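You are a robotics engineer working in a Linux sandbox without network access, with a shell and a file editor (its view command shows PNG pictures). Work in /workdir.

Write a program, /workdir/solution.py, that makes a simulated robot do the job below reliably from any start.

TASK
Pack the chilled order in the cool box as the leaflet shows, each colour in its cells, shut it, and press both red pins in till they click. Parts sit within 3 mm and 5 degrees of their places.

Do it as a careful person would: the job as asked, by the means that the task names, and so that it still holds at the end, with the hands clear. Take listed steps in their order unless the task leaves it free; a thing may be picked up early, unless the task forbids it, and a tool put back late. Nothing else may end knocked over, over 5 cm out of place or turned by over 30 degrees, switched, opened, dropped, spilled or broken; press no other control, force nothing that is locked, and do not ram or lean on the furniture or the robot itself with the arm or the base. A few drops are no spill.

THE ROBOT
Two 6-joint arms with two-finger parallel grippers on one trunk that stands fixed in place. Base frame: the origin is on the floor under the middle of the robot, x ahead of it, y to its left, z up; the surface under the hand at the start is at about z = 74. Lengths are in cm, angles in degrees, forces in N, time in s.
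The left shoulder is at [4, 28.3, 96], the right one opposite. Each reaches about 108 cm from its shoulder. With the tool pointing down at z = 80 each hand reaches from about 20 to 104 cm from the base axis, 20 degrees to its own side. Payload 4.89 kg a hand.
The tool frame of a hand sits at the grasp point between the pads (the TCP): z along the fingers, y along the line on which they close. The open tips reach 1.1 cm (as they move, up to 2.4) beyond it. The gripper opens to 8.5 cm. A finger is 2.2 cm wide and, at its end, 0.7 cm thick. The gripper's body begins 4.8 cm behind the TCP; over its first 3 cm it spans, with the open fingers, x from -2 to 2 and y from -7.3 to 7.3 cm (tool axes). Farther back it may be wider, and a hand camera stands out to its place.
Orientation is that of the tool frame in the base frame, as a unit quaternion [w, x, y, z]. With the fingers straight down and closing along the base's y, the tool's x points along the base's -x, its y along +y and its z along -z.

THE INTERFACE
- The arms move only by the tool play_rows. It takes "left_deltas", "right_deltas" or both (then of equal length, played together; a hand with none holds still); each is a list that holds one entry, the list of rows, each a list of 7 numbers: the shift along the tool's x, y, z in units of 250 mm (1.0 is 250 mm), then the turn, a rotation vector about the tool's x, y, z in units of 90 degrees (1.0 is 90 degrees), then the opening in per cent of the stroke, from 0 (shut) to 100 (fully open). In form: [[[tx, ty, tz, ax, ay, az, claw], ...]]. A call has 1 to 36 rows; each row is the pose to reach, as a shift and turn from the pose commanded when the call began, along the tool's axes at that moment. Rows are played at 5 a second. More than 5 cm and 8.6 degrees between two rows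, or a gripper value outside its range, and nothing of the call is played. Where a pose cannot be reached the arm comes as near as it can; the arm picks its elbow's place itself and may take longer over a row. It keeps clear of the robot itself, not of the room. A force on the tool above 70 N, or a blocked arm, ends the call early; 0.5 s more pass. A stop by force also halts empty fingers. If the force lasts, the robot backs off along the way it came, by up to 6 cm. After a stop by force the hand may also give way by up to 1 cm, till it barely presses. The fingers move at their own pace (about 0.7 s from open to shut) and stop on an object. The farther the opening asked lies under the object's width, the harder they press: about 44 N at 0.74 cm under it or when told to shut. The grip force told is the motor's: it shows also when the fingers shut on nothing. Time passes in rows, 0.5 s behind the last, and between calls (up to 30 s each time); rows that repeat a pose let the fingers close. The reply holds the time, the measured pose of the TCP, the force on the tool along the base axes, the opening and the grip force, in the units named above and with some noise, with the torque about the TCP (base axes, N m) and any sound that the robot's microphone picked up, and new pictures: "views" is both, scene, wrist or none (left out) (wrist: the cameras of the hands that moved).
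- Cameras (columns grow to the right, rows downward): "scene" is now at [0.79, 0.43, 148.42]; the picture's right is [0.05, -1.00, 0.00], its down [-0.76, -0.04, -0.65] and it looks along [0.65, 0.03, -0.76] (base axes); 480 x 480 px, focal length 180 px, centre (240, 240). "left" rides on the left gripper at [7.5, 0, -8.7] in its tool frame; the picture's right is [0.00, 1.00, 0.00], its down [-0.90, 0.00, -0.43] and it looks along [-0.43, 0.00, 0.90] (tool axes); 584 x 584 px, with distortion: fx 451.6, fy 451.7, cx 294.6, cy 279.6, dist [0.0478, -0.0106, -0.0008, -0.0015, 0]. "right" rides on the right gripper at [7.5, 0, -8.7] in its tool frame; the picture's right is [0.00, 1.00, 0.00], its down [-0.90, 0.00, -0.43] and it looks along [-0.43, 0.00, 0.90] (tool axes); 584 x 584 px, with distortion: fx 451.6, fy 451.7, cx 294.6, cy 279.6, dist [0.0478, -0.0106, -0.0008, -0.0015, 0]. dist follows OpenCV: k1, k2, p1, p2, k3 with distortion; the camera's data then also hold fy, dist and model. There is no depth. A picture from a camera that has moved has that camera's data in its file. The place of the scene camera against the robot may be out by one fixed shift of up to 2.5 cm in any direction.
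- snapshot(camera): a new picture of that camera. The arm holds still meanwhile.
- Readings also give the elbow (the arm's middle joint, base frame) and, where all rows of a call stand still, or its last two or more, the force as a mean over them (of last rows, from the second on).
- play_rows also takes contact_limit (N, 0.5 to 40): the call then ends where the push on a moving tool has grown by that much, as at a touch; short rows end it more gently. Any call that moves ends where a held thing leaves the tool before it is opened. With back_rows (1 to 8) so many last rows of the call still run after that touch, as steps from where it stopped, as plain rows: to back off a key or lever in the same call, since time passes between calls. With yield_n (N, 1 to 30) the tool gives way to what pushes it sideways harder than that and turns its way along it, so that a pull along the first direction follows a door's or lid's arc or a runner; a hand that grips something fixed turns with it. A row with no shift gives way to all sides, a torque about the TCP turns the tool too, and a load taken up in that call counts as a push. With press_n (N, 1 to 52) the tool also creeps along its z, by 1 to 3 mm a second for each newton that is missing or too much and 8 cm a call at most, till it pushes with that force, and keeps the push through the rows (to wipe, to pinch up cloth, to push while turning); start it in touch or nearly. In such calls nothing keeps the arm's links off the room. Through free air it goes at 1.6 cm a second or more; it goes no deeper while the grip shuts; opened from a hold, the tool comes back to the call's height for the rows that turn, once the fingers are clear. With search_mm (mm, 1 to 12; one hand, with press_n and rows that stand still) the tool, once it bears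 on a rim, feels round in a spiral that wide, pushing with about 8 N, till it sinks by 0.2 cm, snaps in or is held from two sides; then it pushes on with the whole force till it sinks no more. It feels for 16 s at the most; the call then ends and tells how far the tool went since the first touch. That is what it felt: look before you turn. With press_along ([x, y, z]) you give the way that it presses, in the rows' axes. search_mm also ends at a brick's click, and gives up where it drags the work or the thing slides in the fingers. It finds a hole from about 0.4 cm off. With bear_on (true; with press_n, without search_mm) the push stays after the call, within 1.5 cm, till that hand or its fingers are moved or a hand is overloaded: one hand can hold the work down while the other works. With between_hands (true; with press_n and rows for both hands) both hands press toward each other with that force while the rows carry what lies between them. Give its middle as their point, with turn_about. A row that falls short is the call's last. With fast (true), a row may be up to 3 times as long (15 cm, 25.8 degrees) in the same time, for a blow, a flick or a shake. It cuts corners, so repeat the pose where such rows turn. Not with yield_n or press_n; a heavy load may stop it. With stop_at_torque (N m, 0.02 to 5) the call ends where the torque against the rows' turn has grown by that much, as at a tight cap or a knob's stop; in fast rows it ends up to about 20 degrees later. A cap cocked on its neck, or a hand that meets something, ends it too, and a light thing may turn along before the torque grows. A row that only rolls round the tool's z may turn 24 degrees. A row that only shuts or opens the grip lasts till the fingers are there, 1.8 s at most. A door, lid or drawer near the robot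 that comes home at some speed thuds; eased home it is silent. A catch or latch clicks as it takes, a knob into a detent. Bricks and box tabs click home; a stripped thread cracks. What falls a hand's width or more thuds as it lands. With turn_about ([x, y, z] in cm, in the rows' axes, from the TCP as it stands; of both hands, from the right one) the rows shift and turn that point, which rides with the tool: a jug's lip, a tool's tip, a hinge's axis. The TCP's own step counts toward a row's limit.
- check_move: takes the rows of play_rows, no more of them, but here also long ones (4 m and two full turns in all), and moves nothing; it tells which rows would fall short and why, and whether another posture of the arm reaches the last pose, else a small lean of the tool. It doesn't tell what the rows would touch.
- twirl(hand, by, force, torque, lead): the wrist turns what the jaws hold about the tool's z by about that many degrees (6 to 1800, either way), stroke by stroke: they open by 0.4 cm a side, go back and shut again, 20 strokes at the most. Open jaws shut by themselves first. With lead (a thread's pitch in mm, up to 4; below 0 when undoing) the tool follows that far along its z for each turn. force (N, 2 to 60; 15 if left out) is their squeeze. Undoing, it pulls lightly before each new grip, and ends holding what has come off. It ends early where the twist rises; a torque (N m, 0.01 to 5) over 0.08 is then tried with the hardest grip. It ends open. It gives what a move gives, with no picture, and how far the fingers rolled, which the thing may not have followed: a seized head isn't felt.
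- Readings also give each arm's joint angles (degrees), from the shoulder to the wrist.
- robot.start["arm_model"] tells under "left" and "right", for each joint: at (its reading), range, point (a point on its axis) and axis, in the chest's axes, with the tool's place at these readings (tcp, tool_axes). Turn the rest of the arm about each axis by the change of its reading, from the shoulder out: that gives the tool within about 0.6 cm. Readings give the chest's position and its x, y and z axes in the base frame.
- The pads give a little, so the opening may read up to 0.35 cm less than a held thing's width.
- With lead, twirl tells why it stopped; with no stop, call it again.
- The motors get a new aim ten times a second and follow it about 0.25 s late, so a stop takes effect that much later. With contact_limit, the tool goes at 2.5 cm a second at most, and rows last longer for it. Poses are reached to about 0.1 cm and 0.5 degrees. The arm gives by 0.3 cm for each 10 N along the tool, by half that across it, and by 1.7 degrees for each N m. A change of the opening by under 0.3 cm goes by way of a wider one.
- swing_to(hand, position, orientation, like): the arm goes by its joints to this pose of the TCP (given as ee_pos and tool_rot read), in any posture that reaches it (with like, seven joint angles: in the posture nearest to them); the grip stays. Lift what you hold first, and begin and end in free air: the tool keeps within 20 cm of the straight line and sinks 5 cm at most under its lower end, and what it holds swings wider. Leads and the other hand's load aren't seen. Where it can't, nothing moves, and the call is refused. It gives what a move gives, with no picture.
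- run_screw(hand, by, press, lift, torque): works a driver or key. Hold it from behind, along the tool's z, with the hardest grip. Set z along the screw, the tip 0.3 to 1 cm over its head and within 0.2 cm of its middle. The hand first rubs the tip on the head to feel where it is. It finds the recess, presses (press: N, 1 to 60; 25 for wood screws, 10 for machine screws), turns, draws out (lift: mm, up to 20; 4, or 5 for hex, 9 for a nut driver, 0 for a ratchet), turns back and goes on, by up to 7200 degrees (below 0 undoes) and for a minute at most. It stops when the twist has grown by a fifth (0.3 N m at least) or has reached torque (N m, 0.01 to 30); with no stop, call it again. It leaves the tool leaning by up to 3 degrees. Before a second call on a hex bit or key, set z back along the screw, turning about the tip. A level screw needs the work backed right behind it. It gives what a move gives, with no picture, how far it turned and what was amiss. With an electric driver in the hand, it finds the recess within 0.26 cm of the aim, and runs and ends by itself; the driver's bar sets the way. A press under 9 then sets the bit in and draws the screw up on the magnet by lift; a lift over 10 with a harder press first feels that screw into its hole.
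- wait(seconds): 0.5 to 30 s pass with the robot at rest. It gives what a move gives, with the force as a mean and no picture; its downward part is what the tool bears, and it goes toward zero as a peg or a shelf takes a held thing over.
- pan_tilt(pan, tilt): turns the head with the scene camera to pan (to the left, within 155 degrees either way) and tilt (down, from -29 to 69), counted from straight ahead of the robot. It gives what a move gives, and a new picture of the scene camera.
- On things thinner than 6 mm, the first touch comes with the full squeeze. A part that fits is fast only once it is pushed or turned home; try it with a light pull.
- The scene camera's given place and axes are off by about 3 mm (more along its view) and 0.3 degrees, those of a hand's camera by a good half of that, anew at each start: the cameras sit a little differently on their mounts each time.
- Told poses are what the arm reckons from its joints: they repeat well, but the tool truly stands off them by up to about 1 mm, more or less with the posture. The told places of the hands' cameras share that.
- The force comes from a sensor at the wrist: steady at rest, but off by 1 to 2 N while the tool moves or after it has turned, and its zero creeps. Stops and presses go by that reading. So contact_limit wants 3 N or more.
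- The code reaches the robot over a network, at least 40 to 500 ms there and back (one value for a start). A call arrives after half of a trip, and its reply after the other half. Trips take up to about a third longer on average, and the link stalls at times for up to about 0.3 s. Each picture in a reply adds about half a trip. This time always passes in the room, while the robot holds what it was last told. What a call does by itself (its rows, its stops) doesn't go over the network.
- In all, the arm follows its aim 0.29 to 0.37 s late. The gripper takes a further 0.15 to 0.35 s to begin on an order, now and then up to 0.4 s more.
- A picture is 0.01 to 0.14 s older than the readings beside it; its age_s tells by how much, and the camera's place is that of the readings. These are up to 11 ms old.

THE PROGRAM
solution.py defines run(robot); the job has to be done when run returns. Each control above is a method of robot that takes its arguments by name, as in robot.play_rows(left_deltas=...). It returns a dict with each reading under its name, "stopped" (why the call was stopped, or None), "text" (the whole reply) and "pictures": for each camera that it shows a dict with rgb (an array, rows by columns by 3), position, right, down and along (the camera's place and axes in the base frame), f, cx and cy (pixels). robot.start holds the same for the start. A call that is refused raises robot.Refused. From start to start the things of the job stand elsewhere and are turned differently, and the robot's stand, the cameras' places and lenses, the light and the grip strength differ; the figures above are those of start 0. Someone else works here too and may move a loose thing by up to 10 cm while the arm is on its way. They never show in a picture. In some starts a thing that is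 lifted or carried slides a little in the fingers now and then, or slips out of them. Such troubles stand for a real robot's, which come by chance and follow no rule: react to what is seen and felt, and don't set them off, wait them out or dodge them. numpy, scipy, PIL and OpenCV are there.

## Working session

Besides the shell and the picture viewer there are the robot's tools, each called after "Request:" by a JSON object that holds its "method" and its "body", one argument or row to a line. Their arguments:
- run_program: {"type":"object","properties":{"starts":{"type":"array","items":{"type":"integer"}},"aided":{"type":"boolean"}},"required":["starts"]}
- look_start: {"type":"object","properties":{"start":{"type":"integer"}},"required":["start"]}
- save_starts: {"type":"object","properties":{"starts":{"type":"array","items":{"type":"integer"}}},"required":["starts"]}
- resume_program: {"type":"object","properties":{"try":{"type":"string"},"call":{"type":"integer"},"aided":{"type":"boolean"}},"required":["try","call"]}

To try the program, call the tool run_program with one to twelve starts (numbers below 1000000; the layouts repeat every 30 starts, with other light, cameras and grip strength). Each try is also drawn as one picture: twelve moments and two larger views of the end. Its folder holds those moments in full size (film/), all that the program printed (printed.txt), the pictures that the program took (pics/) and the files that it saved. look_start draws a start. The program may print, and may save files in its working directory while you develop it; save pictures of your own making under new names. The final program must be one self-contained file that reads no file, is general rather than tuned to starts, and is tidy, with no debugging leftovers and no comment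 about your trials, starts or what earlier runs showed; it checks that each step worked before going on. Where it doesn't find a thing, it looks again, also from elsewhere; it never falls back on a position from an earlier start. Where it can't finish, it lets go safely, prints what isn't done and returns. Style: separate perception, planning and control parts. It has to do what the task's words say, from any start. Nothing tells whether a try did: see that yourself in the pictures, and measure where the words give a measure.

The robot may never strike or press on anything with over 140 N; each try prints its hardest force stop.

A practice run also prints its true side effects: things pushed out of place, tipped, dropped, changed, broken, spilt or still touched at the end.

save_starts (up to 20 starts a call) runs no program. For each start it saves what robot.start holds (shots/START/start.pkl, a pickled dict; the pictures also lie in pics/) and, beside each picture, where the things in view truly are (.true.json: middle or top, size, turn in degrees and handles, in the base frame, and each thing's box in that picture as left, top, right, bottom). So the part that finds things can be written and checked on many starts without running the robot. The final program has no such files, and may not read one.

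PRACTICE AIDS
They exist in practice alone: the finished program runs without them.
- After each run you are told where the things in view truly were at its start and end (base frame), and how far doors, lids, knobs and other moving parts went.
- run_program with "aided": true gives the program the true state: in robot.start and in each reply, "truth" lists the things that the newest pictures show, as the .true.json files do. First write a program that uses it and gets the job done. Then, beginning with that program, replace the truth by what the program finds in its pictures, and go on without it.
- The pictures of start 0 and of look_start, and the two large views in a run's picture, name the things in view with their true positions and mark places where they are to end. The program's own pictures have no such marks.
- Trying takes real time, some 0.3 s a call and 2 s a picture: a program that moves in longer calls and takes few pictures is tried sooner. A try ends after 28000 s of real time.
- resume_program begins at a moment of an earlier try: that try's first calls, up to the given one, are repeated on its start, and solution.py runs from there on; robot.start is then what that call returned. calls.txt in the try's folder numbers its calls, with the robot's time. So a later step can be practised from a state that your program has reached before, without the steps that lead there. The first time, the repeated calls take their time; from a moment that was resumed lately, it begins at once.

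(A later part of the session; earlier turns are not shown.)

```bash
cd /workdir && cat src/50_control.py
```

```text
# ======================================================================================
# Control: one arm with its gripper and camera
# ======================================================================================

MOST_ROWS = 36
TOUCH, FIRM = 5.0, 11.0             # pushes that end a descent and that seat a part
LEVELLING, CLICK_PUSH = 14.0, 38.0  # pushes that square a strip in the fingers and that press a pin home
STUCK = 20.0                        # the pull at which a fallen part counts as caught
SEATED = 0.6                        # how much higher than reckoned a part may rest and yet be down


class Arm:
    """Moves one arm and keeps its latest readings."""

    def __init__(self, robot, side):
        self.robot, self.side = robot, side
        self.opening = STROKE   # as asked for
        self.load = None
        self.camera = Camera()
        self.read(robot.start)

    @property
    def spread(self):
        """How far apart the fingers are, or soon will be."""
        return self.opening if self.load is None else self.load.grip.width

    def read(self, reply):
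        w, x, y, z = reply[f"{self.side}_tool_rot"]
        self.tool = shift(*reply[f"{self.side}_ee_pos"])
        self.tool[:3, :3] = Rotation.from_quat([x, y, z, w]).as_matrix()
        self.joints = np.delete(reply[f"{self.side}_joint angles"], 2)
        self.force = np.array(reply[f"{self.side}_contact_force"])
        self.width = reply[f"{self.side}_grip_width"]
        self.reply = reply

    def play(self, poses, look=False, **options):
        """Plays the tool poses as rows. Returns whether a touch that was asked for ended them."""
        batches = np.array_split(poses, -(-len(poses) // MOST_ROWS))
        for batch in batches:
            steps = [step_of(inverse(self.tool) @ pose) for pose in batch]
            rows = [[*map(float, step[:3] / 25), *map(float, step[3:] / (np.pi / 2)), 100 * self.opening / STROKE]
                    for step in steps]
            if look and batch is batches[-1]:
                options["views"] = "wrist"
            try:
                self.read(self.robot.play_rows(**{f"{self.side}_deltas": [rows]}, **options))
            except self.robot.Refused as refusal:
                raise Trouble(f"the {self.side} arm refused to move: {refusal}")
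            if self.load is not None and self.width < self.load.grip.width / 2:
                name, self.load = self.load.kind.name, None
                raise Trouble(f"the {name} slipped out of the fingers")
            stopped = self.reply["stopped"]
            if stopped and ("as much as was asked" in stopped or "search_mm" in options):
                return True
            if stopped:
                raise Trouble(f"the {self.side} arm stopped: {stopped}")
        return False

    def follow(self, poses, look=False, **options):
        """Plays poses that lead through free air."""
        if self.play([*poses, *[poses[-1]] * (1 + look)], look, **options):
            raise Trouble(f"the {self.side} hand met something in its way")
        if np.linalg.norm(self.tool[:3, 3] - poses[-1][:3, 3]) > 1.0:
            raise Trouble(f"the {self.side} arm fell short")

    def glide(self, *corners, spacing=2.0, **options):
        """Goes straight from corner to corner."""
        self.follow(path(self.tool, *corners, spacing=spacing), **options)

    def approach(self, *corners, look=False):
        """Glides in among things, ready to stop at a touch."""
        self.glide(*corners, spacing=1.0, look=look, contact_limit=FIRM)

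    def feel(self, start, end, spacing, limit=TOUCH):
        """Goes slowly along a line. Returns whether the tool touched something on the way."""
        return self.play([*straight(self.tool, start), *straight(start, end, spacing)], contact_limit=limit)

    def sink(self, height, limit, spacing=0.25):
        """Goes straight down toward a height. Returns whether the tool touched something on the way."""
        return self.feel(self.tool, at_height(self.tool, height), spacing, limit)

    def set_fingers(self, opening):
        self.opening = opening
        self.play([self.tool] * 3)

    def grip(self, load):
        """Shuts the fingers on a part. If they miss it, they open again."""
        opening = self.opening
        self.set_fingers(0.0)
        if not max(load.grip.width - 0.6, load.grip.width / 2) < self.width < load.grip.span + 0.3:
            self.set_fingers(opening)
            raise Trouble(f"the fingers did not close on the {load.kind.name}")
        self.load = load

    def release(self, opening):
        self.load = None
        self.set_fingers(opening)

    def back_off(self, distance):
        self.glide(self.tool @ shift(z=-distance))

    def view(self):
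        """The picture that came with the last move, or else a new one."""
        pictures = self.reply.pop("pictures", None) or {}
        if self.side not in pictures:
            pictures = self.robot.snapshot(camera=self.side)["pictures"]
        return View(pictures[self.side], self.camera, self.tool, self.width)

    def push(self, height):
        """Presses straight down toward a height and lets up again. Returns how low the tool got and what was heard."""
        self.sink(height, CLICK_PUSH, 0.15)
        lowest, heard = self.tool[2, 3], self.reply.get("heard") or ""
        self.play(straight(self.tool, moved(self.tool, STANDOFF * UP), 1.0))
        return lowest, heard

    def sweep(self, offset, bearing):
        """Goes sideways as far as nothing resists firmly, bearing lightly on what is under the fingertips if asked to."""
        start = moved(self.tool, -0.12 * bearing * UP)
        self.play(straight(start, moved(start, offset), 0.5), contact_limit=FIRM)

    def insert(self, tool, firmly):
        """Lowers the load into its place, feeling around for it if need be. Returns whether it went down."""
        height = tool[2, 3]
        self.feel(at_height(tool, self.tool[2, 3]), at_height(tool, height - 0.9), 0.25)
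        if self.tool[2, 3] > height + SEATED:
            self.sink(height - 0.9, FIRM)
        if self.tool[2, 3] > height + SEATED:
            self.play([self.tool] * 3, press_n=FIRM, search_mm=3.0, press_along=(-UP @ self.tool[:3, :3]).tolist())
        elif firmly:
            self.sink(self.tool[2, 3] - 0.8, FIRM)
        return abs(self.tool[2, 3] - height) < SEATED

    def thread(self, tool, offset):
        """Works a strip into its place. Returns whether it went down.

        It is first pressed onto the ledge at the offset, which squares it in the fingers and tells its height."""
        in_hand, beside = self.load.in_hand, moved(tool, offset)
        self.approach(moved(beside, 1.5 * UP))
        self.sink(beside[2, 3] - 1.5, LEVELLING, 0.15)
        higher = self.tool[2, 3] - beside[2, 3] - 0.05
        if abs(higher) > 1.0:
            return False
        home, mouth = tool[2, 3] + higher, moved(tool, (offset[2] + higher) * UP)
        way = mouth @ in_hand @ threading(self.load.kind.shape.high[0]) @ inverse(in_hand)
        self.glide(moved(self.tool, 1.2 * UP), moved(way[0], 0.6 * UP))
        self.play(way)
        if self.force[2] > LEVELLING or self.sink(mouth[2, 3] - 1.8, TOUCH, 0.15):
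            return False
        self.sink(home - 0.9, FIRM)
        if self.tool[2, 3] > home + SEATED:     # it has caught where the strips cross
            self.play(self.tool @ in_hand @ swaying(0.2, 0.4) @ inverse(in_hand))
            self.sink(home - 0.9, FIRM)
        return abs(self.tool[2, 3] - home) < SEATED
```

```bash
cd /workdir && cat src/60_job.py
```

```text
# ======================================================================================
# The job
# ======================================================================================

# Looks as (point in the station frame, distance, heading of the hand).
BOX_LOOKS = {"left": [((0, 0, 82), 28, heading) for heading in (0, -70, -140, 70)],
             "right": [((0, -5, 82), 28, heading) for heading in (30, 100, 160, -40)]}
TABLE_LOOKS = {"left": [((x, y, BOARD_Z), 42, heading) for x, y, heading in (
                   (-27, 8, 0), (-24, 36, 0), (-4, 32, 0), (-10, 28, -80), (-28, 14, -80))],
               "right": [((x, y, BOARD_Z), 42, heading) for x, y, heading in (
                   (-4, -42, -80), (12, -36, -10), (-4, -46, -20), (-26, -42, -10), (-28, -14, 0), (-8, -26, 0),
                   (4, -32, 80), (-20, -28, 80))]}
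WIDE_LOOKS = {side: [((x, s * y, BOARD_Z), 42, 0) for x, y in (
                  (-36, 8), (-36, 28), (-36, 48), (-14, 48), (10, 48), (10, 28), (-14, 28), (-14, 8))]
              for side, s in SIDES.items()}
CLOSE_LOOKS = 5                                 # at a spot where something went wrong
MOST_MOVES, MOST_IDLE_MOVES = 100, 20           # in all, and in a row without a part getting packed
MOST_FAILURES = 7                               # in a row


def find_station(robot):
    """The station's rough pose as the head's camera sees it, or None."""
    picture = robot.start["pictures"]["scene"]
    for pan, tilt in ((0, 45), (-20, 40), (20, 40), (0, 30)):
        station, share = locate_station(View(picture, Camera()))
        if share > 0.5:
            return station
        picture = robot.pan_tilt(pan=pan, tilt=tilt)["pictures"]["scene"]
    return None


class Packer:
    """Does the job, step by step."""

    def __init__(self, robot, station):
        self.arms = {side: Arm(robot, side) for side in SIDES}
        self.scene = Scene(station)
        self.planner = Planner(self.scene)
        self.headings = cycle((40, -40, 90, -90, 0))    # each search of the table is turned differently
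        self.pressed = []

    # ---- getting about

    def go(self, arm, joints, look=False):
        other = self.arms[opposite(arm.side)]
        way = self.planner.route(arm.side, arm.joints, joints, arm.spread, arm_balls(other.side, other.joints), arm.load)
        arm.follow(way, look)

    def park(self, arm):
        if np.abs(arm.joints - PARKED[arm.side]).max() > 3.0:
            arm.opening = STROKE if arm.load is None else arm.opening
            self.go(arm, PARKED[arm.side])

    def travel(self, arm, tool):
        """Takes the hand to a pose above the things on the table and returns the view from there."""
        self.park(self.arms[opposite(arm.side)])
        self.go(arm, arm_joints(arm.side, tool), look=True)
        return arm.view()

    def way_out(self, arm, tool, opening, load=None, without=None, lengthwise=False):
        way = self.planner.way_out(arm.side, tool, opening, load, without, lengthwise)
        if way is None:
            raise Trouble(f"the {arm.side} hand has no room")
        return way

    def withdraw(self, arm, extra=0):
        """Raises the hand from wherever it is until it can travel freely, and by so many cm more."""
        poses = lifted(arm.side, arm.tool, np.arange(0.0, 30.0))
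        gaps = self.planner.gaps(arm.side, poses, arm.spread, self.planner.transit_bodies(), arm.load)
        free = np.flatnonzero(gaps > 1.0)
        if len(free) and len(rest := poses[1:free[0] + 1 + extra]):
            arm.follow(rest)

    # ---- looking

    def look(self, arm, point, distance, like, avoid=()):
        """A list with a view of the point, which is empty if the hand cannot get one."""
        tool = self.planner.viewpoint(arm.side, point, distance, like, avoid)
        arm.opening = STROKE
        try:
            return [] if tool is None else [self.travel(arm, tool)]
        except NoWay:
            return []

    def looks(self, arm, listed, turned=0):
        return [view for point, distance, heading in listed for view in self.look(
            arm, apply(self.scene.station, [point])[0], distance, turn("z", heading + turned) @ POINTING_DOWN)]

    def find_box(self, arm):
        for heading in (0, -40, 40, 0):
            for view in self.looks(arm, [((-3, 0, 82), 34, heading)]):
                self.scene.station, confirmed = locate_box(view, self.scene.station)
                if confirmed > 0.85:
                    return
        raise Trouble("the cool box is not to be made out")

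    def calibrate(self, arm):
        views = []
        for turned in (0, 30, -30):
            views += self.looks(arm, BOX_LOOKS[arm.side], turned)
            if len(views) > 2:
                station, confirmed = calibrate(views, self.scene.station)
                if confirmed > 0.8:
                    return station, views
        raise Trouble(f"the {arm.side} hand's camera does not agree with itself")

    def survey(self, views):
        """Brings the parts up to date from the views, and looks all over the table as long as any are missing."""
        update_parts(self.scene, views)
        for _ in range(2):
            turned = next(self.headings)
            for side in ("right", "left"):
                if any(self.scene.missing(kind) for kind, _ in LEAFLET):
                    views = views + self.looks(self.arms[side], WIDE_LOOKS[side], turned)
                    update_parts(self.scene, views)

    def look_around(self, point):
        """Looks anew at the things around a point, from several sides."""
        views = []
        for arm in sorted([*self.arms.values()] * CLOSE_LOOKS, key=lambda arm: np.linalg.norm(arm.tool[:2, 3] - point[:2])):
            if len(views) < CLOSE_LOOKS:
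                views += self.look(arm, point, 38, arm.tool, [point - view.eye for view in views])
        update_station(self.scene, views)
        self.survey(views)
        note_seated(self.scene, views)

    # ---- handling

    def aim_at(self, part, views):
        """Measures the part anew. It is trouble if it is not where the plan has it."""
        pose = measure_part(self.scene, part, views)
        if pose is None:
            self.scene.parts.remove(part)
            raise Trouble(f"the {part.kind.name} is not where it was")
        change, part.pose = part.displacement(pose), pose
        if change > 0.7:
            raise Trouble(f"the {part.kind.name} has moved")

    def reach_for(self, move):
        """Brings the fingers to just short of a part, measuring it on the way. Returns the corners of the way back."""
        arm, part = self.arms[move.side], move.part
        _, top = self.way_out(arm, move.grasp, arm.opening, None, part, move.lengthwise)
        views = [self.travel(arm, top)]
        self.aim_at(part, views)
        arm.approach(standoff(move.grasp, move.lengthwise), look=True)
        self.aim_at(part, views + [arm.view()])
        return standoff(move.grasp, move.lengthwise), top

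    def pick(self, move):
        arm, part, load = self.arms[move.side], move.part, move.load
        opening = arm.opening = self.planner.opening(arm.side, move.grasp, load.grip, part, move.lengthwise)
        corner, top = self.reach_for(move)
        way = (corner, top) if move.target is None else self.way_out(arm, move.grasp, load.grip.width, load, part)
        if load.grip.depth < 0.2:       # so shallow a grip needs the fingertips right on the ground
            arm.feel(corner, moved(move.grasp, -0.4 * UP), 0.2)
        else:
            arm.feel(corner, move.grasp, 0.5)
        if arm.tool[2, 3] > move.grasp[2, 3] + 0.3:
            arm.glide(corner)
            raise Trouble(f"the fingers met something on the way to the {part.kind.name}")
        arm.grip(load)
        self.scene.parts.remove(part)
        if not part.is_fallen:
            arm.glide(*way, spacing=1.2)
        elif arm.play(self.planner.ease_out(arm.side, arm.tool, way, load), contact_limit=STUCK):
            arm.release(opening)
            raise Trouble(f"the {part.kind.name} is caught")

    def shove(self, move):
        """Slides a part with shut fingers."""
        arm, offset = self.arms[move.side], move.target[:3, 3] - move.part.pose[:3, 3]
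        arm.opening = 0.0
        corner, _ = self.reach_for(move)
        on_top = move.part.distance(apply(move.grasp, [(0.0, 0.0, fingertip(0.0))]) - 0.5 * UP)[0] < 0.3
        arm.sweep(offset, arm.feel(corner, moved(move.grasp, -0.4 * on_top * UP), 0.2))
        self.scene.parts.remove(move.part)
        arm.glide(standoff(arm.tool, move.lengthwise))

    def hand_over(self, move):
        """Passes the load to the other hand."""
        giver, taker, taken = self.arms[move.side], self.arms[opposite(move.side)], move.taken_over
        views = [self.travel(giver, move.delivery)]
        taker.opening = TAKER_OPENING
        self.go(taker, arm_joints(taker.side, move.target @ inverse(taken.in_hand) @ shift(z=-TAKER_BACK)), look=True)
        start = taker.tool
        pose = measure_offered(views + [taker.view()], Part(taken.kind, giver.tool @ move.load.in_hand))
        grasp = pose @ inverse(taken.in_hand)
        try:
            taker.approach(grasp @ shift(z=-STANDOFF))
            if taker.feel(taker.tool, grasp, 0.5):
                raise Trouble(f"the fingers met something on the way to the {taken.kind.name}")
            taker.grip(taken)
            giver.release(move.load.grip.width + WIDE_PLAY)
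            giver.back_off(GIVER_BACK)
        finally:
            taker.glide(start)

    def hover(self, move):
        """Carries the load to just over its target. Returns the tool's pose at the target, and the one to leave by."""
        arm, scene, load = self.arms[move.side], self.scene, self.arms[move.side].load
        _, top = self.way_out(arm, move.target @ inverse(load.in_hand), arm.spread, load)
        view = self.travel(arm, top)
        in_hand = measure_load(view, load.kind, load.grip, load.in_hand, move.part.tilt)
        if in_hand is not None:
            arm.load = load = Load(load.kind, load.grip, in_hand)
        elif move.place is not None:
            raise Trouble(f"the {load.kind.name} has turned in the fingers")
        tool = move.target @ inverse(load.in_hand)
        landmark = scene.landmark(load.kind, move.target)
        if landmark is not None:
            tool = measure_landmark(scene, view, landmark, Body(load.kind.shape, arm.tool @ load.in_hand)) @ tool
        corner = moved(tool, upright_rise(scene, load.kind, move.target) * UP)
        arm.approach(at_height(corner, max(corner[2, 3], top[2, 3] - 1.0)), corner)
        return tool, top

    def lower(self, move, tool):
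        """Lowers the load from over its target. Returns whether it went down."""
        arm, kind = self.arms[move.side], move.part.kind
        if self.scene.landmark(kind, move.target) is None:
            arm.sink(tool[2, 3] - 2.0, TOUCH)
            return True
        if kind in STRIPS and move.place is not None:
            return arm.thread(tool, ledge(self.scene, arm.side, kind, move.target))
        return arm.insert(tool, firmly=kind in (*STRIPS, LID))

    def place(self, move):
        """Puts the load down at its target and checks that a packed part sits right."""
        arm, part = self.arms[move.side], Part(move.part.kind, move.target)
        for _ in range(3):
            tool, top = self.hover(move)
            if self.lower(move, tool):
                break
            self.withdraw(arm)
        else:
            raise Trouble(f"the {part.kind.name} did not go down into its place")
        arm.release(self.planner.opening(arm.side, arm.tool, move.load.grip, part))
        self.scene.parts.append(part)
        arm.glide(standoff(arm.tool), top, look=move.place is not None)
        if move.place is not None and not is_seated(self.scene, part, [arm.view()]):
            raise Trouble(f"the {part.kind.name} does not sit right")
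        part.place = move.place

    def let_go(self, arm):
        """Lowers the load, however it hangs, until it touches, on a free spot if there is a way to one."""
        with suppress(Trouble):
            self.withdraw(arm, extra=4)
            self.travel(arm, self.planner.over_free_spot(arm.side, arm.load))
        if arm.load is not None:
            arm.sink(TABLE_Z, TOUCH, 0.5)
            arm.release(arm.load.grip.span + WIDE_PLAY)
        self.withdraw(arm)

    def free_hand(self, arm):
        """Raises the hand; what it holds is set down out of the way."""
        self.withdraw(arm)
        with suppress(Trouble):
            if arm.load is not None:
                self.place(self.planner.move_aside(arm.side, arm.load))
        if arm.load is not None:
            self.let_go(arm)

    def carry_out(self, move):
        if move.load.grip is None:
            self.shove(move)
            return
        self.pick(move)
        if move.target is None:
            self.let_go(self.arms[move.side])
        elif move.taken_over is None:
            self.place(move)
        else:
            self.hand_over(move)
            self.place(self.planner.move_aside(opposite(move.side), move.taken_over))

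    def recover(self, point):
        """Frees the hands after a setback and looks at what has become of the things around a point."""
        for arm in sorted(self.arms.values(), key=lambda arm: arm.load is None):
            self.free_hand(arm)
        self.look_around(self.scene.top(point))

    def press(self, pin):
        """Presses a pin home with shut fingers."""
        side, tool = self.planner.press_pose(pin)
        arm, home = self.arms[side], tool[2, 3] - PIN_TRAVEL
        arm.opening = 0.0
        _, top = self.way_out(arm, tool, 0.0, None, pin)
        self.travel(arm, top)
        for beyond in (0.8, 1.3):
            arm.approach(moved(tool, 1.3 * UP))
            lowest, heard = arm.push(home - beyond)
            if "snap" in heard or "click" in heard:
                break
        arm.glide(top)
        if abs(lowest - home) > 0.25:
            raise Trouble("a pin did not click home")
        pin.pose = moved(pin.pose, -PIN_TRAVEL * UP)
        self.pressed.append(pin)

    # ---- the steps of the job

    def prepare(self):
        """Finds the box, tunes both hands' cameras on it and finds all the parts."""
        left, right = self.arms.values()
        self.park(right)
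        self.find_box(left)
        stations, views = [], []
        for arm in (left, right):
            station, box_views = self.calibrate(arm)
            stations.append(station)
            views += box_views + self.looks(arm, TABLE_LOOKS[arm.side])
        self.scene.station = twist(np.mean([step_of(station) for station in stations], axis=0))
        self.survey(views)

    def pack(self):
        """Brings the parts into their places in the leaflet's order."""
        failures, idle_moves, unsure_spot = 0, 0, None
        for _ in range(MOST_MOVES):
            move, idle_moves = None, idle_moves + 1
            try:
                if unsure_spot is not None:
                    self.recover(unsure_spot)
                    unsure_spot = None
                if self.scene.next_kind() is None:
                    return
                move = self.planner.next_move(self.scene.next_kind(), failures)
                self.carry_out(move)
                failures, idle_moves = 0, idle_moves * (move.place is None)
                unsure_spot = self.arms[move.side].tool[:3, 3] if move.is_rough else None
            except Trouble as trouble:
                failures += 1
                if failures >= MOST_FAILURES or idle_moves >= MOST_IDLE_MOVES:
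                    raise
                print(f"Looking again, as {trouble}.")
                if unsure_spot is None:
                    unsure_spot = self.take_note(move, repeated=idle_moves > 1)
        raise Trouble("the parts keep getting out of place")

    def take_note(self, move, repeated):
        """Draws the lesson from a move that failed, or from there being none. Returns where to look."""
        if move is None:
            doubtful = self.scene.loose(self.scene.next_kind())[:1]
            self.scene.parts = self.scene.without(doubtful).parts
            return doubtful[0].middle if doubtful else self.scene.station[:3, 3]
        if repeated:
            self.planner.spoilt += [move.grasp, move.delivery]
        return self.arms[move.side].tool[:3, 3]

    def press_pins(self):
        for pin in [part for part in self.scene.parts if part.kind is PIN]:
            self.press(pin)

    def finish(self):
        """Leaves both hands empty and clear of everything."""
        for step, arm in product((self.free_hand, self.park), self.arms.values()):
            with suppress(Trouble):
                step(arm)

    def undone(self):
        steps = [f"{len(self.scene.open_places(kind))} x {kind.name} to put in place"
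                 for kind, _ in LEAFLET if self.scene.open_places(kind)]
        return steps + [f"{len(PIN_HOLDERS) - len(self.pressed)} x pin to press"]


def run(robot):
    station = find_station(robot)
    if station is None:
        print("Nothing is done, as the cool box is not to be seen.")
        return
    packer = Packer(robot, station)
    try:
        packer.prepare()
        packer.pack()
        packer.press_pins()
        print("The order is packed, the lid is on and both pins are home.")
    except Trouble as trouble:
        print(f"Giving up, as {trouble}. Not done: {', '.join(packer.undone())}.")
    packer.finish()
```

```bash
cd /workdir && cat src/10_geometry.py
```

```text
"""Packs the chilled order into the cool box as its leaflet shows, shuts it and pins the lid.

Lengths are in cm, angles in degrees, forces in N. A pose is a 4 x 4 matrix. The "station" frame
has its origin on the floor under the middle of the cool box, x away from the robot, y to the left.

The file has five parts: geometry, models, perception, planning and control; the job comes last.
"""
from contextlib import suppress
from dataclasses import dataclass
from functools import cached_property, lru_cache
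from itertools import chain, cycle, islice, product, takewhile

import cv2
import numpy as np
from scipy.sparse.csgraph import dijkstra
from scipy.spatial import ConvexHull
from scipy.spatial.transform import Rotation

# ======================================================================================
# Geometry
# ======================================================================================

UP = np.array([0.0, 0.0, 1.0])


def unit(v):
    return v / np.maximum(np.linalg.norm(v, axis=-1, keepdims=True), 1e-12)


def shift(x=0.0, y=0.0, z=0.0):
    pose = np.eye(4)
    pose[:3, 3] = x, y, z
    return pose


def turn(axis, degrees):
    """The rotation about 'x', 'y' or 'z' as a pose; an array of angles gives an array of poses."""
    angle = np.radians(degrees)
    i, j = {"x": (1, 2), "y": (2, 0), "z": (0, 1)}[axis]
    pose = np.broadcast_to(np.eye(4), np.shape(angle) + (4, 4)).copy()
    pose[..., i, i] = pose[..., j, j] = np.cos(angle)
    pose[..., j, i] = np.sin(angle)
    pose[..., i, j] = -np.sin(angle)
    return pose


def twist(step):
    """The pose that shifts by step[:3] and turns by the rotation vector step[3:] (radians); steps may be stacked."""
    pose = np.broadcast_to(np.eye(4), step.shape[:-1] + (4, 4)).copy()
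    pose[..., :3, 3] = step[..., :3]
    pose[..., :3, :3] = Rotation.from_rotvec(step[..., 3:]).as_matrix()
    return pose


def step_of(pose):
    """The inverse of twist."""
    return np.r_[pose[:3, 3], Rotation.from_matrix(pose[:3, :3]).as_rotvec()]


def inverse(pose):
    return np.linalg.inv(pose)


def apply(pose, points):
    """Points (n x 3) carried by one pose or by an array of poses."""
    return np.asarray(points, float) @ np.swapaxes(pose[..., :3, :3], -1, -2) + pose[..., None, :3, 3]


def moved(pose, offset):
    """The pose shifted along the base axes."""
    return shift(*offset) @ pose


def about(point, motion):
    """The motion carried out about a point instead of the origin."""
    return shift(*point) @ motion @ shift(*-np.asarray(point))


def at_height(pose, z):
    return moved(pose, (z - pose[2, 3]) * UP)


def angle_between(a, b):
    return np.degrees(np.arccos(np.clip(np.sum(unit(a) * unit(b), axis=-1), -1.0, 1.0)))


def straight(start, end, spacing=4.0, turn_spacing=7.0):
    """Evenly spaced poses on the straight way from start (left out) to end."""
    step = step_of(inverse(start) @ end)
    count = int(max(np.linalg.norm(step[:3]) / spacing, np.degrees(np.linalg.norm(step[3:])) / turn_spacing)) + 1
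    return np.array([start @ twist(step * k / count) for k in range(1, count + 1)])


def path(*corners, spacing):
    """Poses that lead straight from corner to corner; the first one is left out."""
    return np.vstack([straight(a, b, spacing) for a, b in zip(corners, corners[1:])])


class Piece:
    """A convex piece of one colour (tone)."""

    def __init__(self, points, tone):
        points = np.unique(np.round(points, 6), axis=0)
        hull = ConvexHull(points)
        self.tone = tone
        self.corners = points[hull.vertices]
        self.planes = np.unique(hull.equations.round(5) + 0.0, axis=0)
        self.facets = points[hull.simplices]
        self.normals = normals = hull.equations[:, :3]
        self.edges = np.array([
            [*points[np.delete(simplex, k)], normals[face], normals[other]]
            for face, simplex in enumerate(hull.simplices)
            for k, other in enumerate(hull.neighbors[face])
            if face < other and normals[face] @ normals[other] < 0.9999])

    def distance(self, points):
        """A lower bound on the distance of the points from the piece; below zero inside it."""
        return (points @ self.planes[:, :3].T + self.planes[:, 3]).max(axis=-1)

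    def hides(self, points, eye, skin=0.03):
        """Whether the piece lies between each point and the eye."""
        near = points @ self.planes[:, :3].T + self.planes[:, 3] + skin
        slope = self.planes[:, :3] @ eye + self.planes[:, 3] + skin - near
        crossing = -near / np.where(np.abs(slope) < 1e-9, 1e-9, slope)
        enters = np.where(slope <= -1e-9, crossing, 0.0).max(axis=1)
        leaves = np.where(slope > -1e-9, crossing, 1.0).min(axis=1)
        return np.maximum(enters, 0.0) < np.minimum(leaves, 1.0)


def block(xs, ys, zs, tone=None, rounding=0.0):
    """A box between the given bounds, with rounded edges if asked for."""
    bounds = np.sort([xs, ys, zs], axis=1)
    octant = unit(np.array([d for d in product(range(3), repeat=3) if sum(d) == 2] + [(1, 1, 1)], float))
    points = [bounds.mean(axis=1) + np.array(signs) * (np.ptp(bounds, axis=1) / 2 + rounding * (octant - 1))
              for signs in product((-1, 1), repeat=3)]
    return Piece(np.vstack(points), tone)


def lathe(profile, tone, x=0.0, y=0.0, sides=24):
    """A piece turned about the upright through x, y; the profile lists (radius, height)."""
    angles = np.linspace(0, 2 * np.pi, sides, endpoint=False)
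    return Piece([(x + r * np.cos(a), y + r * np.sin(a), z) for r, z in profile for a in angles], tone)


def both(half):
    return -half, half


class Shape:
    """A rigid thing made of convex pieces."""

    def __init__(self, *pieces):
        self.pieces = pieces
        self.corners = np.vstack([piece.corners for piece in pieces])
        self.low, self.high = self.corners.min(axis=0), self.corners.max(axis=0)
        self.middle = (self.low + self.high) / 2
        self.radius = np.linalg.norm(self.corners - self.middle, axis=1).max()

    def distance(self, points):
        return np.min([piece.distance(points) for piece in self.pieces], axis=0)

    def hides(self, points, eye):
        return np.any([piece.hides(points, eye) for piece in self.pieces], axis=0)

    @cached_property
    def edge_samples(self):
        """Points on the edges, with direction, both face normals, the length stood for and the piece's number."""
        rows = []
        for number, piece in enumerate(self.pieces):
            for a, b, first, second in piece.edges:
                length = np.linalg.norm(b - a)
                count = int(length / 0.35) + 1
                rows += [np.r_[a + (b - a) * (k + 0.5) / count, unit(b - a), first, second, length / count, number]
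                         for k in range(count)]
        rows = np.array(rows)
        across = 0.02 * unit(rows[:, 6:9] - rows[:, 9:12])
        seam = np.zeros(len(rows), bool)
        for number, piece in enumerate(self.pieces):
            alike = np.array([other.tone == piece.tone for other in self.pieces])[rows[:, 13].astype(int)]
            covered = np.minimum(piece.distance(rows[:, :3] + across), piece.distance(rows[:, :3] - across)) < -0.005
            seam |= covered & alike & (rows[:, 13] != number)
        return rows[~seam]

    @cached_property
    def patches(self):
        """The outer surface in equal patches: their places, normals and tones."""
        facets = np.vstack([piece.facets for piece in self.pieces])
        normals = np.vstack([piece.normals for piece in self.pieces])
        tones = np.concatenate([[piece.tone] * len(piece.facets) for piece in self.pieces])
        areas = np.linalg.norm(np.cross(facets[:, 1] - facets[:, 0], facets[:, 2] - facets[:, 0]), axis=1) / 2
        count = 1500
        chance = np.random.default_rng(0)
        chosen = chance.choice(len(facets), count, p=areas / areas.sum())
        places = np.einsum("nk,nkj->nj", chance.dirichlet(np.ones(3), count), facets[chosen])
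        outer = np.flatnonzero(self.distance(places + 0.03 * normals[chosen]) > 0.0)
        spread, apart = [], np.full(len(outer), np.inf)
        for _ in range(160):
            spread.append(outer[np.argmax(apart)])
            apart = np.minimum(apart, np.linalg.norm(places[outer] - places[spread[-1]], axis=1))
        return places[spread], normals[chosen][spread], tones[chosen][spread]

    @cached_property
    def skin(self):
        """Well spread points on the surface, for collision checks."""
        points = np.vstack([self.corners, self.edge_samples[:, :3]])
        _, first = np.unique(np.round(points / max(0.6, self.radius / 7)), axis=0, return_index=True)
        return points[first]


class Body:
    """A shape at a pose."""

    def __init__(self, shape, pose):
        self.shape, self.pose = shape, pose

    @property
    def middle(self):
        return apply(self.pose, [self.shape.middle])[0]

    @property
    def bounds(self):
        corners = apply(self.pose, self.shape.corners)
        return corners.min(axis=0), corners.max(axis=0)

    def displacement(self, pose):
        """How far any of its corners would be from where it is now, if the body took that pose."""
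        return np.linalg.norm(apply(pose, self.shape.corners) - apply(self.pose, self.shape.corners), axis=1).max()

    def distance(self, points, radii=0.0, far=3.0):
        """The gap between the body and each of the balls, counted up to far."""
        local = apply(inverse(self.pose), points)
        radii = np.broadcast_to(radii, len(local))
        gap = np.full(len(local), far)
        near = np.maximum(self.shape.low - local, local - self.shape.high).max(axis=1) < radii + far
        if near.any():
            gap[near] = np.minimum(self.shape.distance(local[near]) - radii[near], far)
        return gap

    def gap(self, other):
        """The gap between two bodies, counted up to 3 cm."""
        return min(a.distance(apply(b.pose, b.shape.skin)).min() for a, b in ((self, other), (other, self)))

    def off_sight(self, points, eye):
        """How far the lines from the eye to the points pass from the ball around the body."""
        sight, middle = points - eye, self.middle - eye
        reach = np.clip(sight @ middle / np.sum(sight ** 2, axis=1), 0.0, 1.0)
        return np.linalg.norm(reach[:, None] * sight - middle, axis=1) - self.shape.radius

    def may_hide(self, other, eye):
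        return self.off_sight(other.middle[None], eye)[0] < other.shape.radius

    def hides(self, points, eye):
        """Whether the body lies between each point and the eye."""
        near = self.off_sight(points, eye) < 0
        hidden = np.zeros(len(points), bool)
        if near.any():
            back = inverse(self.pose)
            hidden[near] = self.shape.hides(apply(back, points[near]), apply(back, [eye])[0])
        return hidden
```

```bash
cd /workdir && cat src/20_models.py
```

```text
# ======================================================================================
# Models: the parts, the station, the leaflet's plan and the robot
# ======================================================================================

TABLE_Z, BOARD_Z, FLOOR_Z, LID_Z = 74.0, 75.2, 76.8, 82.8
WALL_Z, RIM_Z, LIP_Z = 81.75, 82.7, 83.5       # of the box's rounded edges, as they look
TABLE_X, TABLE_Y = (-48.7, 30.0), (-61.5, 57.8)
BOARD_X, BOARD_Y = (-23.1, 10.5), (-43.8, 39.65)
CELL_PITCH, LIP_Y, HOLE_Y, LID_EAR = 4.2, 9.82, 13.8, 1.35
PIN_TRAVEL = 1.0            # from where a pin rests in its hole to where it is pressed home
STRIP_RACKS = {"brown strip": [(-14.0, 8.5), (-19.0, 8.5)], "yellow strip": [(-14.0, -8.0), (-19.0, -8.0)]}
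PIN_HOLDERS, HOLDER_Z = [(-7.5, -17.5), (7.5, -17.5)], 78.2


@dataclass(frozen=True, eq=False)
class Grip:
    """A place where the pads may close on a part. The hand may spin about its frame's z and lean against it."""
    frame: np.ndarray
    width: float
    depth: float                # from that place to the fingertips
    spins: tuple = ()           # none listed means any
    skew: float = 0.0           # how much wider the part is for pads that meet it at a slant

    @property
    def span(self):
        return self.width + self.skew


@dataclass(frozen=True, eq=False)
class Kind:
    """A kind of part. Its frame has the origin under its foot and z along its upright axis."""
    name: str
    tone: str
    shape: Shape
    grips: tuple
    rests: tuple                # the ways it can rest on a level surface, as rotations
    is_round: bool
    lean_limit: float = 35.0    # of the hand against its axis while it is put in
    entry: float = LIP_Z - FLOOR_Z      # how deep it sits in its place

    @property
    def tumbles(self):
        """Whether it may fall over."""
        return len(self.rests) > 1

    def resting(self, rest, x, y, yaw, surface):
        """Its pose with its middle over x, y, resting on a surface of that height."""
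        pose = turn("z", yaw) @ rest
        middle = apply(pose, [self.shape.middle])[0]
        return moved(pose, (x - middle[0], y - middle[1], surface - apply(pose, self.shape.corners)[:, 2].min()))


UPRIGHT, ON_SIDE, ON_EDGE = np.eye(4), turn("y", 90), turn("x", 90)


def grips(width, *places, spins=()):
    """Grips on a part's upright axis, each given by its height and depth."""
    return tuple(Grip(shift(z=height), width, depth, spins) for height, depth in places)


def juice_bottle(name, tone):
    shape = Shape(lathe([(1.52, 0.0), (1.78, 0.3), (1.78, 1.15)], tone),
                  lathe([(1.79, 1.15), (1.79, 4.25)], "white"),
                  lathe([(1.78, 4.25), (1.78, 5.45), (1.35, 6.35), (0.85, 7.2)], tone),
                  lathe([(1.2, 7.2), (1.2, 8.7), (1.1, 8.8)], tone))
    holds = grips(2.4, (8.0, 0.85)) + grips(3.56, (4.6, 1.0), (1.8, 1.0))
    return Kind(name, tone, shape, holds, (UPRIGHT, ON_SIDE), True)


def grid_strip(name, tone, length, slots):
    """A strip along x, with two slots between the given heights. Lying flat, it is held by its edges at one end."""
    half, cut = length / 2, CELL_PITCH / 2
    web = (0.0, slots[0]) if slots[0] > 0 else (slots[1], 5.0)
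    teeth = [(-half, -cut - 0.18), both(cut - 0.18), (cut + 0.18, half)]
    shape = Shape(block(both(half), both(0.15), web, tone), *[block(xs, both(0.15), slots, tone) for xs in teeth])
    by_edges = tuple(Grip(shift(x, 0.0, 2.5) @ ON_SIDE, 5.0, depth, (90, 270))
                     for depth in (0.6, 0.07) for x in both(half - 0.5))
    return Kind(name, tone, shape, grips(0.3, (4.1, 0.9), spins=(0, 180)) + by_edges, (UPRIGHT, ON_EDGE), False, 20.0)


def hole(x, y, z):
    return lathe([(0.45, z - 0.02), (0.45, z)], "hole", x, y, sides=16)


def ears(zs):
    """The two ears of the box or the lid, with their holes."""
    return [piece for side in (-1, 1) for piece in (block(both(2.0), (side * 11.6, side * 15.3), zs, "white"),
                                                    hole(0.0, side * HOLE_Y, zs[1]))]


CARROT = juice_bottle("carrot juice", "orange")
KALE = juice_bottle("kale juice", "green")
BEET = juice_bottle("beet juice", "purple")
LOGGER = Kind("temperature logger", "dark",
              Shape(lathe([(1.42, 0.0), (1.73, 0.3), (1.73, 5.8), (1.19, 6.6)], "dark"),
                    lathe([(1.19, 6.6), (1.19, 8.4), (1.0, 8.6)], "dark")),
              grips(2.4, (7.8, 0.85)) + grips(3.46, (4.6, 1.0), (1.8, 1.0)), (UPRIGHT, ON_SIDE), True)
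ICE = Kind("ice block", "ice",
           Shape(block(both(1.05), both(2.8), (0.0, 8.4), "ice", rounding=0.42),
                 lathe([(0.68, 8.4), (0.68, 9.05)], "white", sides=16)),
           grips(2.1, (7.55, 0.7), (6.6, 1.2), spins=(90, 270)) + grips(5.6, (6.6, 0.7), (6.6, 0.3), spins=(0, 180))
           + grips(2.1, (2.0, 1.2), spins=(90, 270)) + grips(5.6, (2.0, 0.6), spins=(0, 180)),
           (UPRIGHT, ON_SIDE, ON_EDGE), False, 25.0)
BROWN = grid_strip("brown strip", "brown", 13.25, (2.5, 5.0))
YELLOW = grid_strip("yellow strip", "yellow", 12.15, (0.0, 2.5))
STRIPS = (BROWN, YELLOW)
LID = Kind("lid", "white",
           Shape(block(both(8.33), both(11.62), (0.0, 5.03), "white"),
                 block(both(1.17), both(4.97), (5.03, 7.0), "white"), *ears((0.0, LID_EAR))),
           grips(2.4, (6.3, 0.9), spins=(90, 270)), (UPRIGHT,), False, 20.0, 3.2)
PIN = Kind("pin", "red",
           Shape(lathe([(0.23, 0.0), (0.4, 0.45), (0.4, 2.6)], "red", sides=16),
                 lathe([(1.0, 2.6), (1.0, 3.9), (0.9, 4.0)], "red")),
           grips(2.0, (3.2, 0.8), (3.3, 0.55), (3.5, 0.3), (4.0, 0.75), (2.75, 0.3)), (UPRIGHT, ON_SIDE), True, 55.0, 2.6)


def cell(row, column):
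    return shift(row * CELL_PITCH, column * CELL_PITCH, FLOOR_Z)


# The leaflet's steps in their order: a kind of part and its places in the station frame.
LEAFLET = [
    (BROWN, [cell(side / 2, 0) @ turn("z", 90) for side in (1, -1)]),
    (YELLOW, [cell(0, side / 2) for side in (1, -1)]),
    (ICE, [shift(x, y, FLOOR_Z) @ turn("z", 90) for y in (8.3, -8.3) for x in (3.23, -3.23)]),
    (LOGGER, [cell(0, 0)]),
    (KALE, [cell(1, 0), cell(-1, 0)]),
    (BEET, [cell(0, 1), cell(0, -1)]),
    (CARROT, [cell(row, column) for row in (1, -1) for column in (1, -1)]),
    (LID, [shift(0, 0, LID_Z)]),
    (PIN, [shift(0, side * HOLE_Y, LID_Z + LID_EAR - PIN.entry + PIN_TRAVEL) for side in (-1, 1)]),
]

# The racks and holders in which the parts stand that cannot safely stand by themselves.
SOCKETS = {kind: [shift(x, y, BOARD_Z) @ turn("z", 90) for x, y in STRIP_RACKS[kind.name]] for kind in STRIPS}
SOCKETS[PIN] = [shift(x, y, HOLDER_Z - PIN.entry) for x, y in PIN_HOLDERS]


def cool_box():
    pieces = [block(both(8.33), both(11.62), (BOARD_Z, FLOOR_Z), "white"), *ears((RIM_Z - 1.4, RIM_Z))]
    for s in (-1, 1):
        pieces += [block((s * 6.17, s * 8.33), both(11.62), (BOARD_Z, RIM_Z), "white"),
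                   block(both(8.33), (s * 9.45, s * 11.62), (BOARD_Z, RIM_Z), "white"),
                   block((s * 6.17, s * 6.93), both(10.2), (RIM_Z, LIP_Z), "white"),
                   block(both(6.93), (s * 9.45, s * 10.2), (RIM_Z, LIP_Z), "white"),
                   block(both(6.17), (s * 6.67, s * 7.15), (FLOOR_Z, WALL_Z), "white"),
                   block(both(0.3), (s * 7.15, s * 9.45), (FLOOR_Z, WALL_Z), "white")]
        pieces += [block(xs, (s * 6.15, s * 6.67), (FLOOR_Z, WALL_Z), "white")
                   for xs in ((-6.17, -2.28), both(1.92), (2.28, 6.17))]
    return Shape(*pieces)


def fittings():
    """The wooden things on the board: strip racks, ice racks, pin holders and the box's corner blocks."""
    shapes = [Shape(*[block((x + s * 0.2, x + s * 0.8), (y - 4.4, y + 4.4), (BOARD_Z, 76.3), "wood") for s in (-1, 1)])
              for places in STRIP_RACKS.values() for x, y in places]
    shapes.append(Shape(*[block((-19.42, -15.58), (y - 0.24, y + 0.24), (BOARD_Z, 76.3), "wood")
                          for first in (-19.14, -25.35, -31.56, -37.77) for y in (first, first - 2.67)]))
    shapes += [Shape(block((x - 1.6, x + 1.6), (y - 1.6, y + 1.6), (BOARD_Z, HOLDER_Z), "wood"), hole(x, y, HOLDER_Z))
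               for x, y in PIN_HOLDERS]
    shapes += [Shape(block((a * 8.4, a * 9.4), (b * 9.0, b * 12.7), (BOARD_Z, 77.2), "wood"),
                     block((a * 5.7, a * 9.4), (b * 11.7, b * 12.7), (BOARD_Z, 77.2), "wood"))
               for a, b in product((-1, 1), repeat=2)]
    return shapes


BOX = cool_box()
TABLE = Shape(block((TABLE_X[0], TABLE_X[1] + 10), (TABLE_Y[0], 150.0), (60.0, TABLE_Z), "wood"))
BOARD = Shape(block(BOARD_X, BOARD_Y, (TABLE_Z, BOARD_Z), "mat"))
LEAFLET_STAND = Shape(Piece([(x, y, z) for y in (-22.8, 19.2) for x, z in ((11.2, 74.0), (25.8, 100.6), (30.0, 74.0))],
                            "white"))
ROOM = [Shape(block((-160.0, -33.0), (-110.0, -63.8), (0.0, 200.0))),       # storage rack
        Shape(block((32.0, 60.0), (-110.0, 150.0), (0.0, 200.0))),          # back wall
        Shape(block((-160.0, 60.0), (-130.0, -100.0), (0.0, 200.0))),       # side wall
        Shape(block((-10.0, 60.0), (-70.0, 150.0), (144.0, 200.0)))]        # wall shelf
FITTINGS = fittings()
ON_TABLE = [BOX, LEAFLET_STAND, *FITTINGS]
LID_HOLES = [Shape(hole(0.0, side * HOLE_Y, LID_Z + LID_EAR)) for side in (-1, 1)]
CLUTTER = Shape(block(TABLE_X, TABLE_Y, (TABLE_Z, 85.0)))                   # where loose things may be

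SIDES = {"left": 1, "right": -1}
UPPER_ARM, FOREARM, ARM_OFFSET, WRIST_LINK, HAND_LINK = 42.5, 39.2, 13.4, 10.0, 24.2
JOINT_LOW = np.array([-100.0, -60.0, 14.0, -50.0, 22.0, -168.0])
JOINT_HIGH = np.array([100.0, 100.0, 152.0, 260.0, 158.0, 168.0])
STROKE = 8.5
POINTING_DOWN = turn("y", 180)
CAMERA_MOUNT = shift(7.5, 0.0, -8.7) @ turn("y", -25.4) @ turn("z", 90)
TRUNK = Body(Shape(block((-20.0, 22.0), both(55.0), (0.0, 82.0)), block(both(8.0), both(7.0), (0.0, 160.0))), np.eye(4))


def shoulder(side):
    return np.array([6.0, 42.0 * SIDES[side], 96.0])


def arm_frames(side, joints):
    """The frames at the shoulder, elbow, first wrist joint and tool, for joint angles (... x 6)."""
    s, q = SIDES[side], np.moveaxis(np.asarray(joints, float), -1, 0)
    upper = shift(*shoulder(side)) @ turn("z", -s * q[0]) @ turn("y", q[1])
    elbow = upper @ shift(z=UPPER_ARM) @ turn("y", q[2])
    wrist = elbow @ shift(0, -s * ARM_OFFSET, FOREARM) @ turn("y", -q[3])
    tool = (wrist @ shift(WRIST_LINK) @ turn("x", s * q[4]) @ turn("y", q[5]) @ turn("x", s * 90) @ turn("z", 180)
            @ shift(z=HAND_LINK))
    return upper, elbow, wrist, tool


def arm_joints(side, tool):
    """The joint angles, elbow up, for tool poses (... x 4 x 4); NaN where the arm cannot take the pose."""
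    s, along = SIDES[side], tool[..., :3, 2]
    centre = tool[..., :3, 3] - HAND_LINK * along - shoulder(side)
    with np.errstate(invalid="ignore"):
        pan = (np.arctan2(centre[..., 1], centre[..., 0])
               + s * np.arcsin(ARM_OFFSET / np.hypot(centre[..., 0], centre[..., 1])))
        ahead = np.stack([np.cos(pan), np.sin(pan), 0 * pan], axis=-1)
        across = np.cross(UP, ahead)
        link = unit(np.cross(along, across))
        wrist = centre - WRIST_LINK * link
        out, high = np.sum(wrist * ahead, axis=-1), wrist[..., 2]
        bend = np.arccos((out ** 2 + high ** 2 - UPPER_ARM ** 2 - FOREARM ** 2) / (2 * UPPER_ARM * FOREARM))
        lift = np.arctan2(out, high) - np.arctan2(FOREARM * np.sin(bend), UPPER_ARM + FOREARM * np.cos(bend))
        pitch = lift + bend + np.arctan2(link[..., 2], np.sum(link * ahead, axis=-1))
        sway = np.arccos(-s * np.sum(along * across, axis=-1))
        roll = -s * np.arctan2(np.sum(link * tool[..., :3, 1], axis=-1), -np.sum(link * tool[..., :3, 0], axis=-1))
        joints = np.degrees(np.stack([-s * pan, lift, bend, pitch, sway, roll], axis=-1))
        possible = np.all((joints >= JOINT_LOW) & (joints <= JOINT_HIGH), axis=-1)
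    return np.where(possible[..., None], joints, np.nan)


def fingertip(opening):
    """How far the fingertips reach beyond the TCP."""
    return float(np.interp(opening, [0.0, 1.2, 2.4, 4.0, 5.6, 7.0, 8.5], [2.39, 2.42, 2.38, 2.23, 1.96, 1.6, 1.07]))


@lru_cache(maxsize=None)
def hand_balls(opening):
    """Balls (x, y, z, radius) in the tool frame that fill the gripper, with its camera."""
    half, tip = opening / 2, fingertip(opening)
    knuckle, heel = np.array([half + 0.9, tip - 4.4]), np.array([half + 2.5, tip - 4.9])
    crank = np.array([5.4 + opening * 0.13, -6.4 - opening * 0.3])
    finger = [(x, half + y, tip, 0.0) for x in (-1.1, 0.0, 1.1) for y in (0.0, 0.7)]
    finger += [(x, half + 0.35, tip - z, 0.35) for x in (-0.78, 0.0, 0.78) for z in (0.35, 1.0, 1.7, 2.4, 3.2)]
    finger += [(x, half + 0.95, tip - z, 0.35) for x in (-0.35, 0.35) for z in (1.05, 1.8, 2.6, 3.3)]
    finger += [(x, *(knuckle + k * ((1.3, -6.8) - knuckle)), 0.85) for x in (-1.2, 0.0, 1.2) for k in (0, 0.3, 0.6)]
    finger += [(x, *(heel + k * (crank - heel)), 0.95) for x in (-0.6, 0.6) for k in (0, 0.25, 0.5, 0.75, 1)]
    body = [(0.0, y, -6.9, 2.2) for y in (-2.2, 0.0, 2.2)] + [(0.0, 0.0, -z, 4.4) for z in (12, 15, 18)]
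    body += [(-4.3, y, -z, 1.9) for y in (-0.8, 0.8) for z in (8.4, 10.3)]
    camera = [(5.3, 0.0, -11.0, 1.5)] + [(8.1, y, -9.2, 2.3) for y in (-1.0, 1.0)]
    return np.array(finger + [(x, -y, z, r) for x, y, z, r in finger] + body + camera)


def link_balls(side, joints):
    """Centres (... x n x 3) and radii of balls that fill the arm's links with a margin; the wrist comes first."""
    s = SIDES[side]
    upper, elbow, wrist, tool = arm_frames(side, joints)
    groups = [(tool, [(0, 0, -z) for z in (21, 24, 27)], 5.0),
              (wrist, [(x, 0, 0) for x in (-2, 2, 6)] + [(0, s * y, 0) for y in (4, 8, 12, 15)], 5.0),
              (elbow, [(0, -s * 0.7, z) for z in np.linspace(8, FOREARM, 11)], 5.0),
              (upper, [(0, -s * y, UPPER_ARM) for y in (0, 7, 14)], 7.0),
              (upper, [(0, -s * 13.8, z) for z in np.linspace(0, 36, 7)], 6.5)]
    return (np.concatenate([apply(frame, centres) for frame, centres, _ in groups], axis=-2),
            np.concatenate([np.full(len(centres), radius) for _, centres, radius in groups]))


class Part(Body):
    """A part of the order, where it was last seen."""

    def __init__(self, kind, pose):
        super().__init__(kind.shape, pose)
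        self.kind = kind
        self.place = None       # the number of the leaflet's place that it has been packed into

    @property
    def packed(self):
        return self.place is not None

    @property
    def tilt(self):
        return angle_between(self.pose[:3, 2], UP)

    @property
    def is_fallen(self):
        return self.tilt > 5.0

    @property
    def is_askew(self):
        """Whether it neither stands nor lies level."""
        if self.kind.is_round:
            return 2.0 < self.tilt % 90.0 < 88.0
        return angle_between(np.abs(self.pose[2, :3]), np.eye(3)).min() > 2.0


class Scene:
    """What is known of the workplace: where the station is, and the parts found so far."""

    def __init__(self, station, parts=()):
        self.station = station
        self.parts = list(parts)

    def without(self, parts):
        return Scene(self.station, [part for part in self.parts if part not in parts])

    def bodies(self, shapes):
        return [Body(shape, self.station) for shape in shapes]

    def obstacles(self, without=None):
        return [TRUNK, *self.bodies([TABLE, BOARD, *ON_TABLE, *ROOM]), *(p for p in self.parts if p is not without)]

    def screens(self, without=None):
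        return [body for body in self.bodies(ON_TABLE) + self.parts if body is not without]

    def landmark(self, kind, pose):
        """The box, hole or rack into which a part goes to take this pose; None if it goes onto the table."""
        if self.at_box(pose) and kind is not PIN:
            return Body(BOX, self.station)
        sockets = self.bodies(FITTINGS + LID_HOLES) if kind in SOCKETS else []
        return next((body for body in sockets if np.linalg.norm(body.middle - pose[:3, 3]) < 2.0), None)

    def next_kind(self):
        """The kind of part that the leaflet asks for next; None when all are packed."""
        return next((kind for kind, _ in LEAFLET if self.open_places(kind)), None)

    def missing(self, kind):
        return len(dict(LEAFLET)[kind]) - sum(part.kind is kind for part in self.parts)

    def loose(self, kind):
        return [part for part in self.parts if part.kind is kind and not part.packed]

    def open_places(self, kind):
        """The leaflet's places for the kind that are still empty, by their numbers."""
        filled = [part.place for part in self.parts if part.kind is kind]
        return {number: self.station @ pose for number, pose in enumerate(dict(LEAFLET)[kind]) if number not in filled}

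    def local(self, points):
        return apply(inverse(self.station), points)

    def spread(self, xs, ys, z, count=25):
        """Points all over a level rectangle of the station."""
        return apply(self.station, list(product(np.linspace(*xs, count), np.linspace(*ys, count), [z])))

    def at_box(self, pose):
        """Whether a part at this pose is in or on the box."""
        x, y, z = self.local([pose[:3, 3]])[0]
        return abs(x) < BOX.high[0] and abs(y) < (BOX.high[1] if z > 80.0 else 11.6) and z > FLOOR_Z - 0.3

    def on_table(self, point):
        x, y, _ = self.local([point])[0]
        return TABLE_X[0] < x < TABLE_X[1] and TABLE_Y[0] < y < TABLE_Y[1]

    def off_board(self, points):
        """How far the points lie outside the board, seen from above; below zero over it."""
        x, y, _ = self.local(points).T
        return np.max([BOARD_X[0] - x, x - BOARD_X[1], BOARD_Y[0] - y, y - BOARD_Y[1]], axis=0)

    def surface(self, point):
        """The height of the board or the table under a point."""
        return BOARD_Z if self.off_board([point])[0] < 0 else TABLE_Z

    def top(self, point):
        """The point straight under or over the given one that lies on top of all that is known there."""
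        tops = [high[2] for low, high in (body.bounds for body in self.screens())
                if np.all((low < point)[:2] & (point < high)[:2])]
        return np.r_[point[:2], max(tops, default=BOARD_Z)]

    def may_bear(self, points, surface):
        """Whether things roughly over these points could rest on a surface of that height."""
        return self.off_board(points) * (1 if surface == BOARD_Z else -1) < 1.5
```

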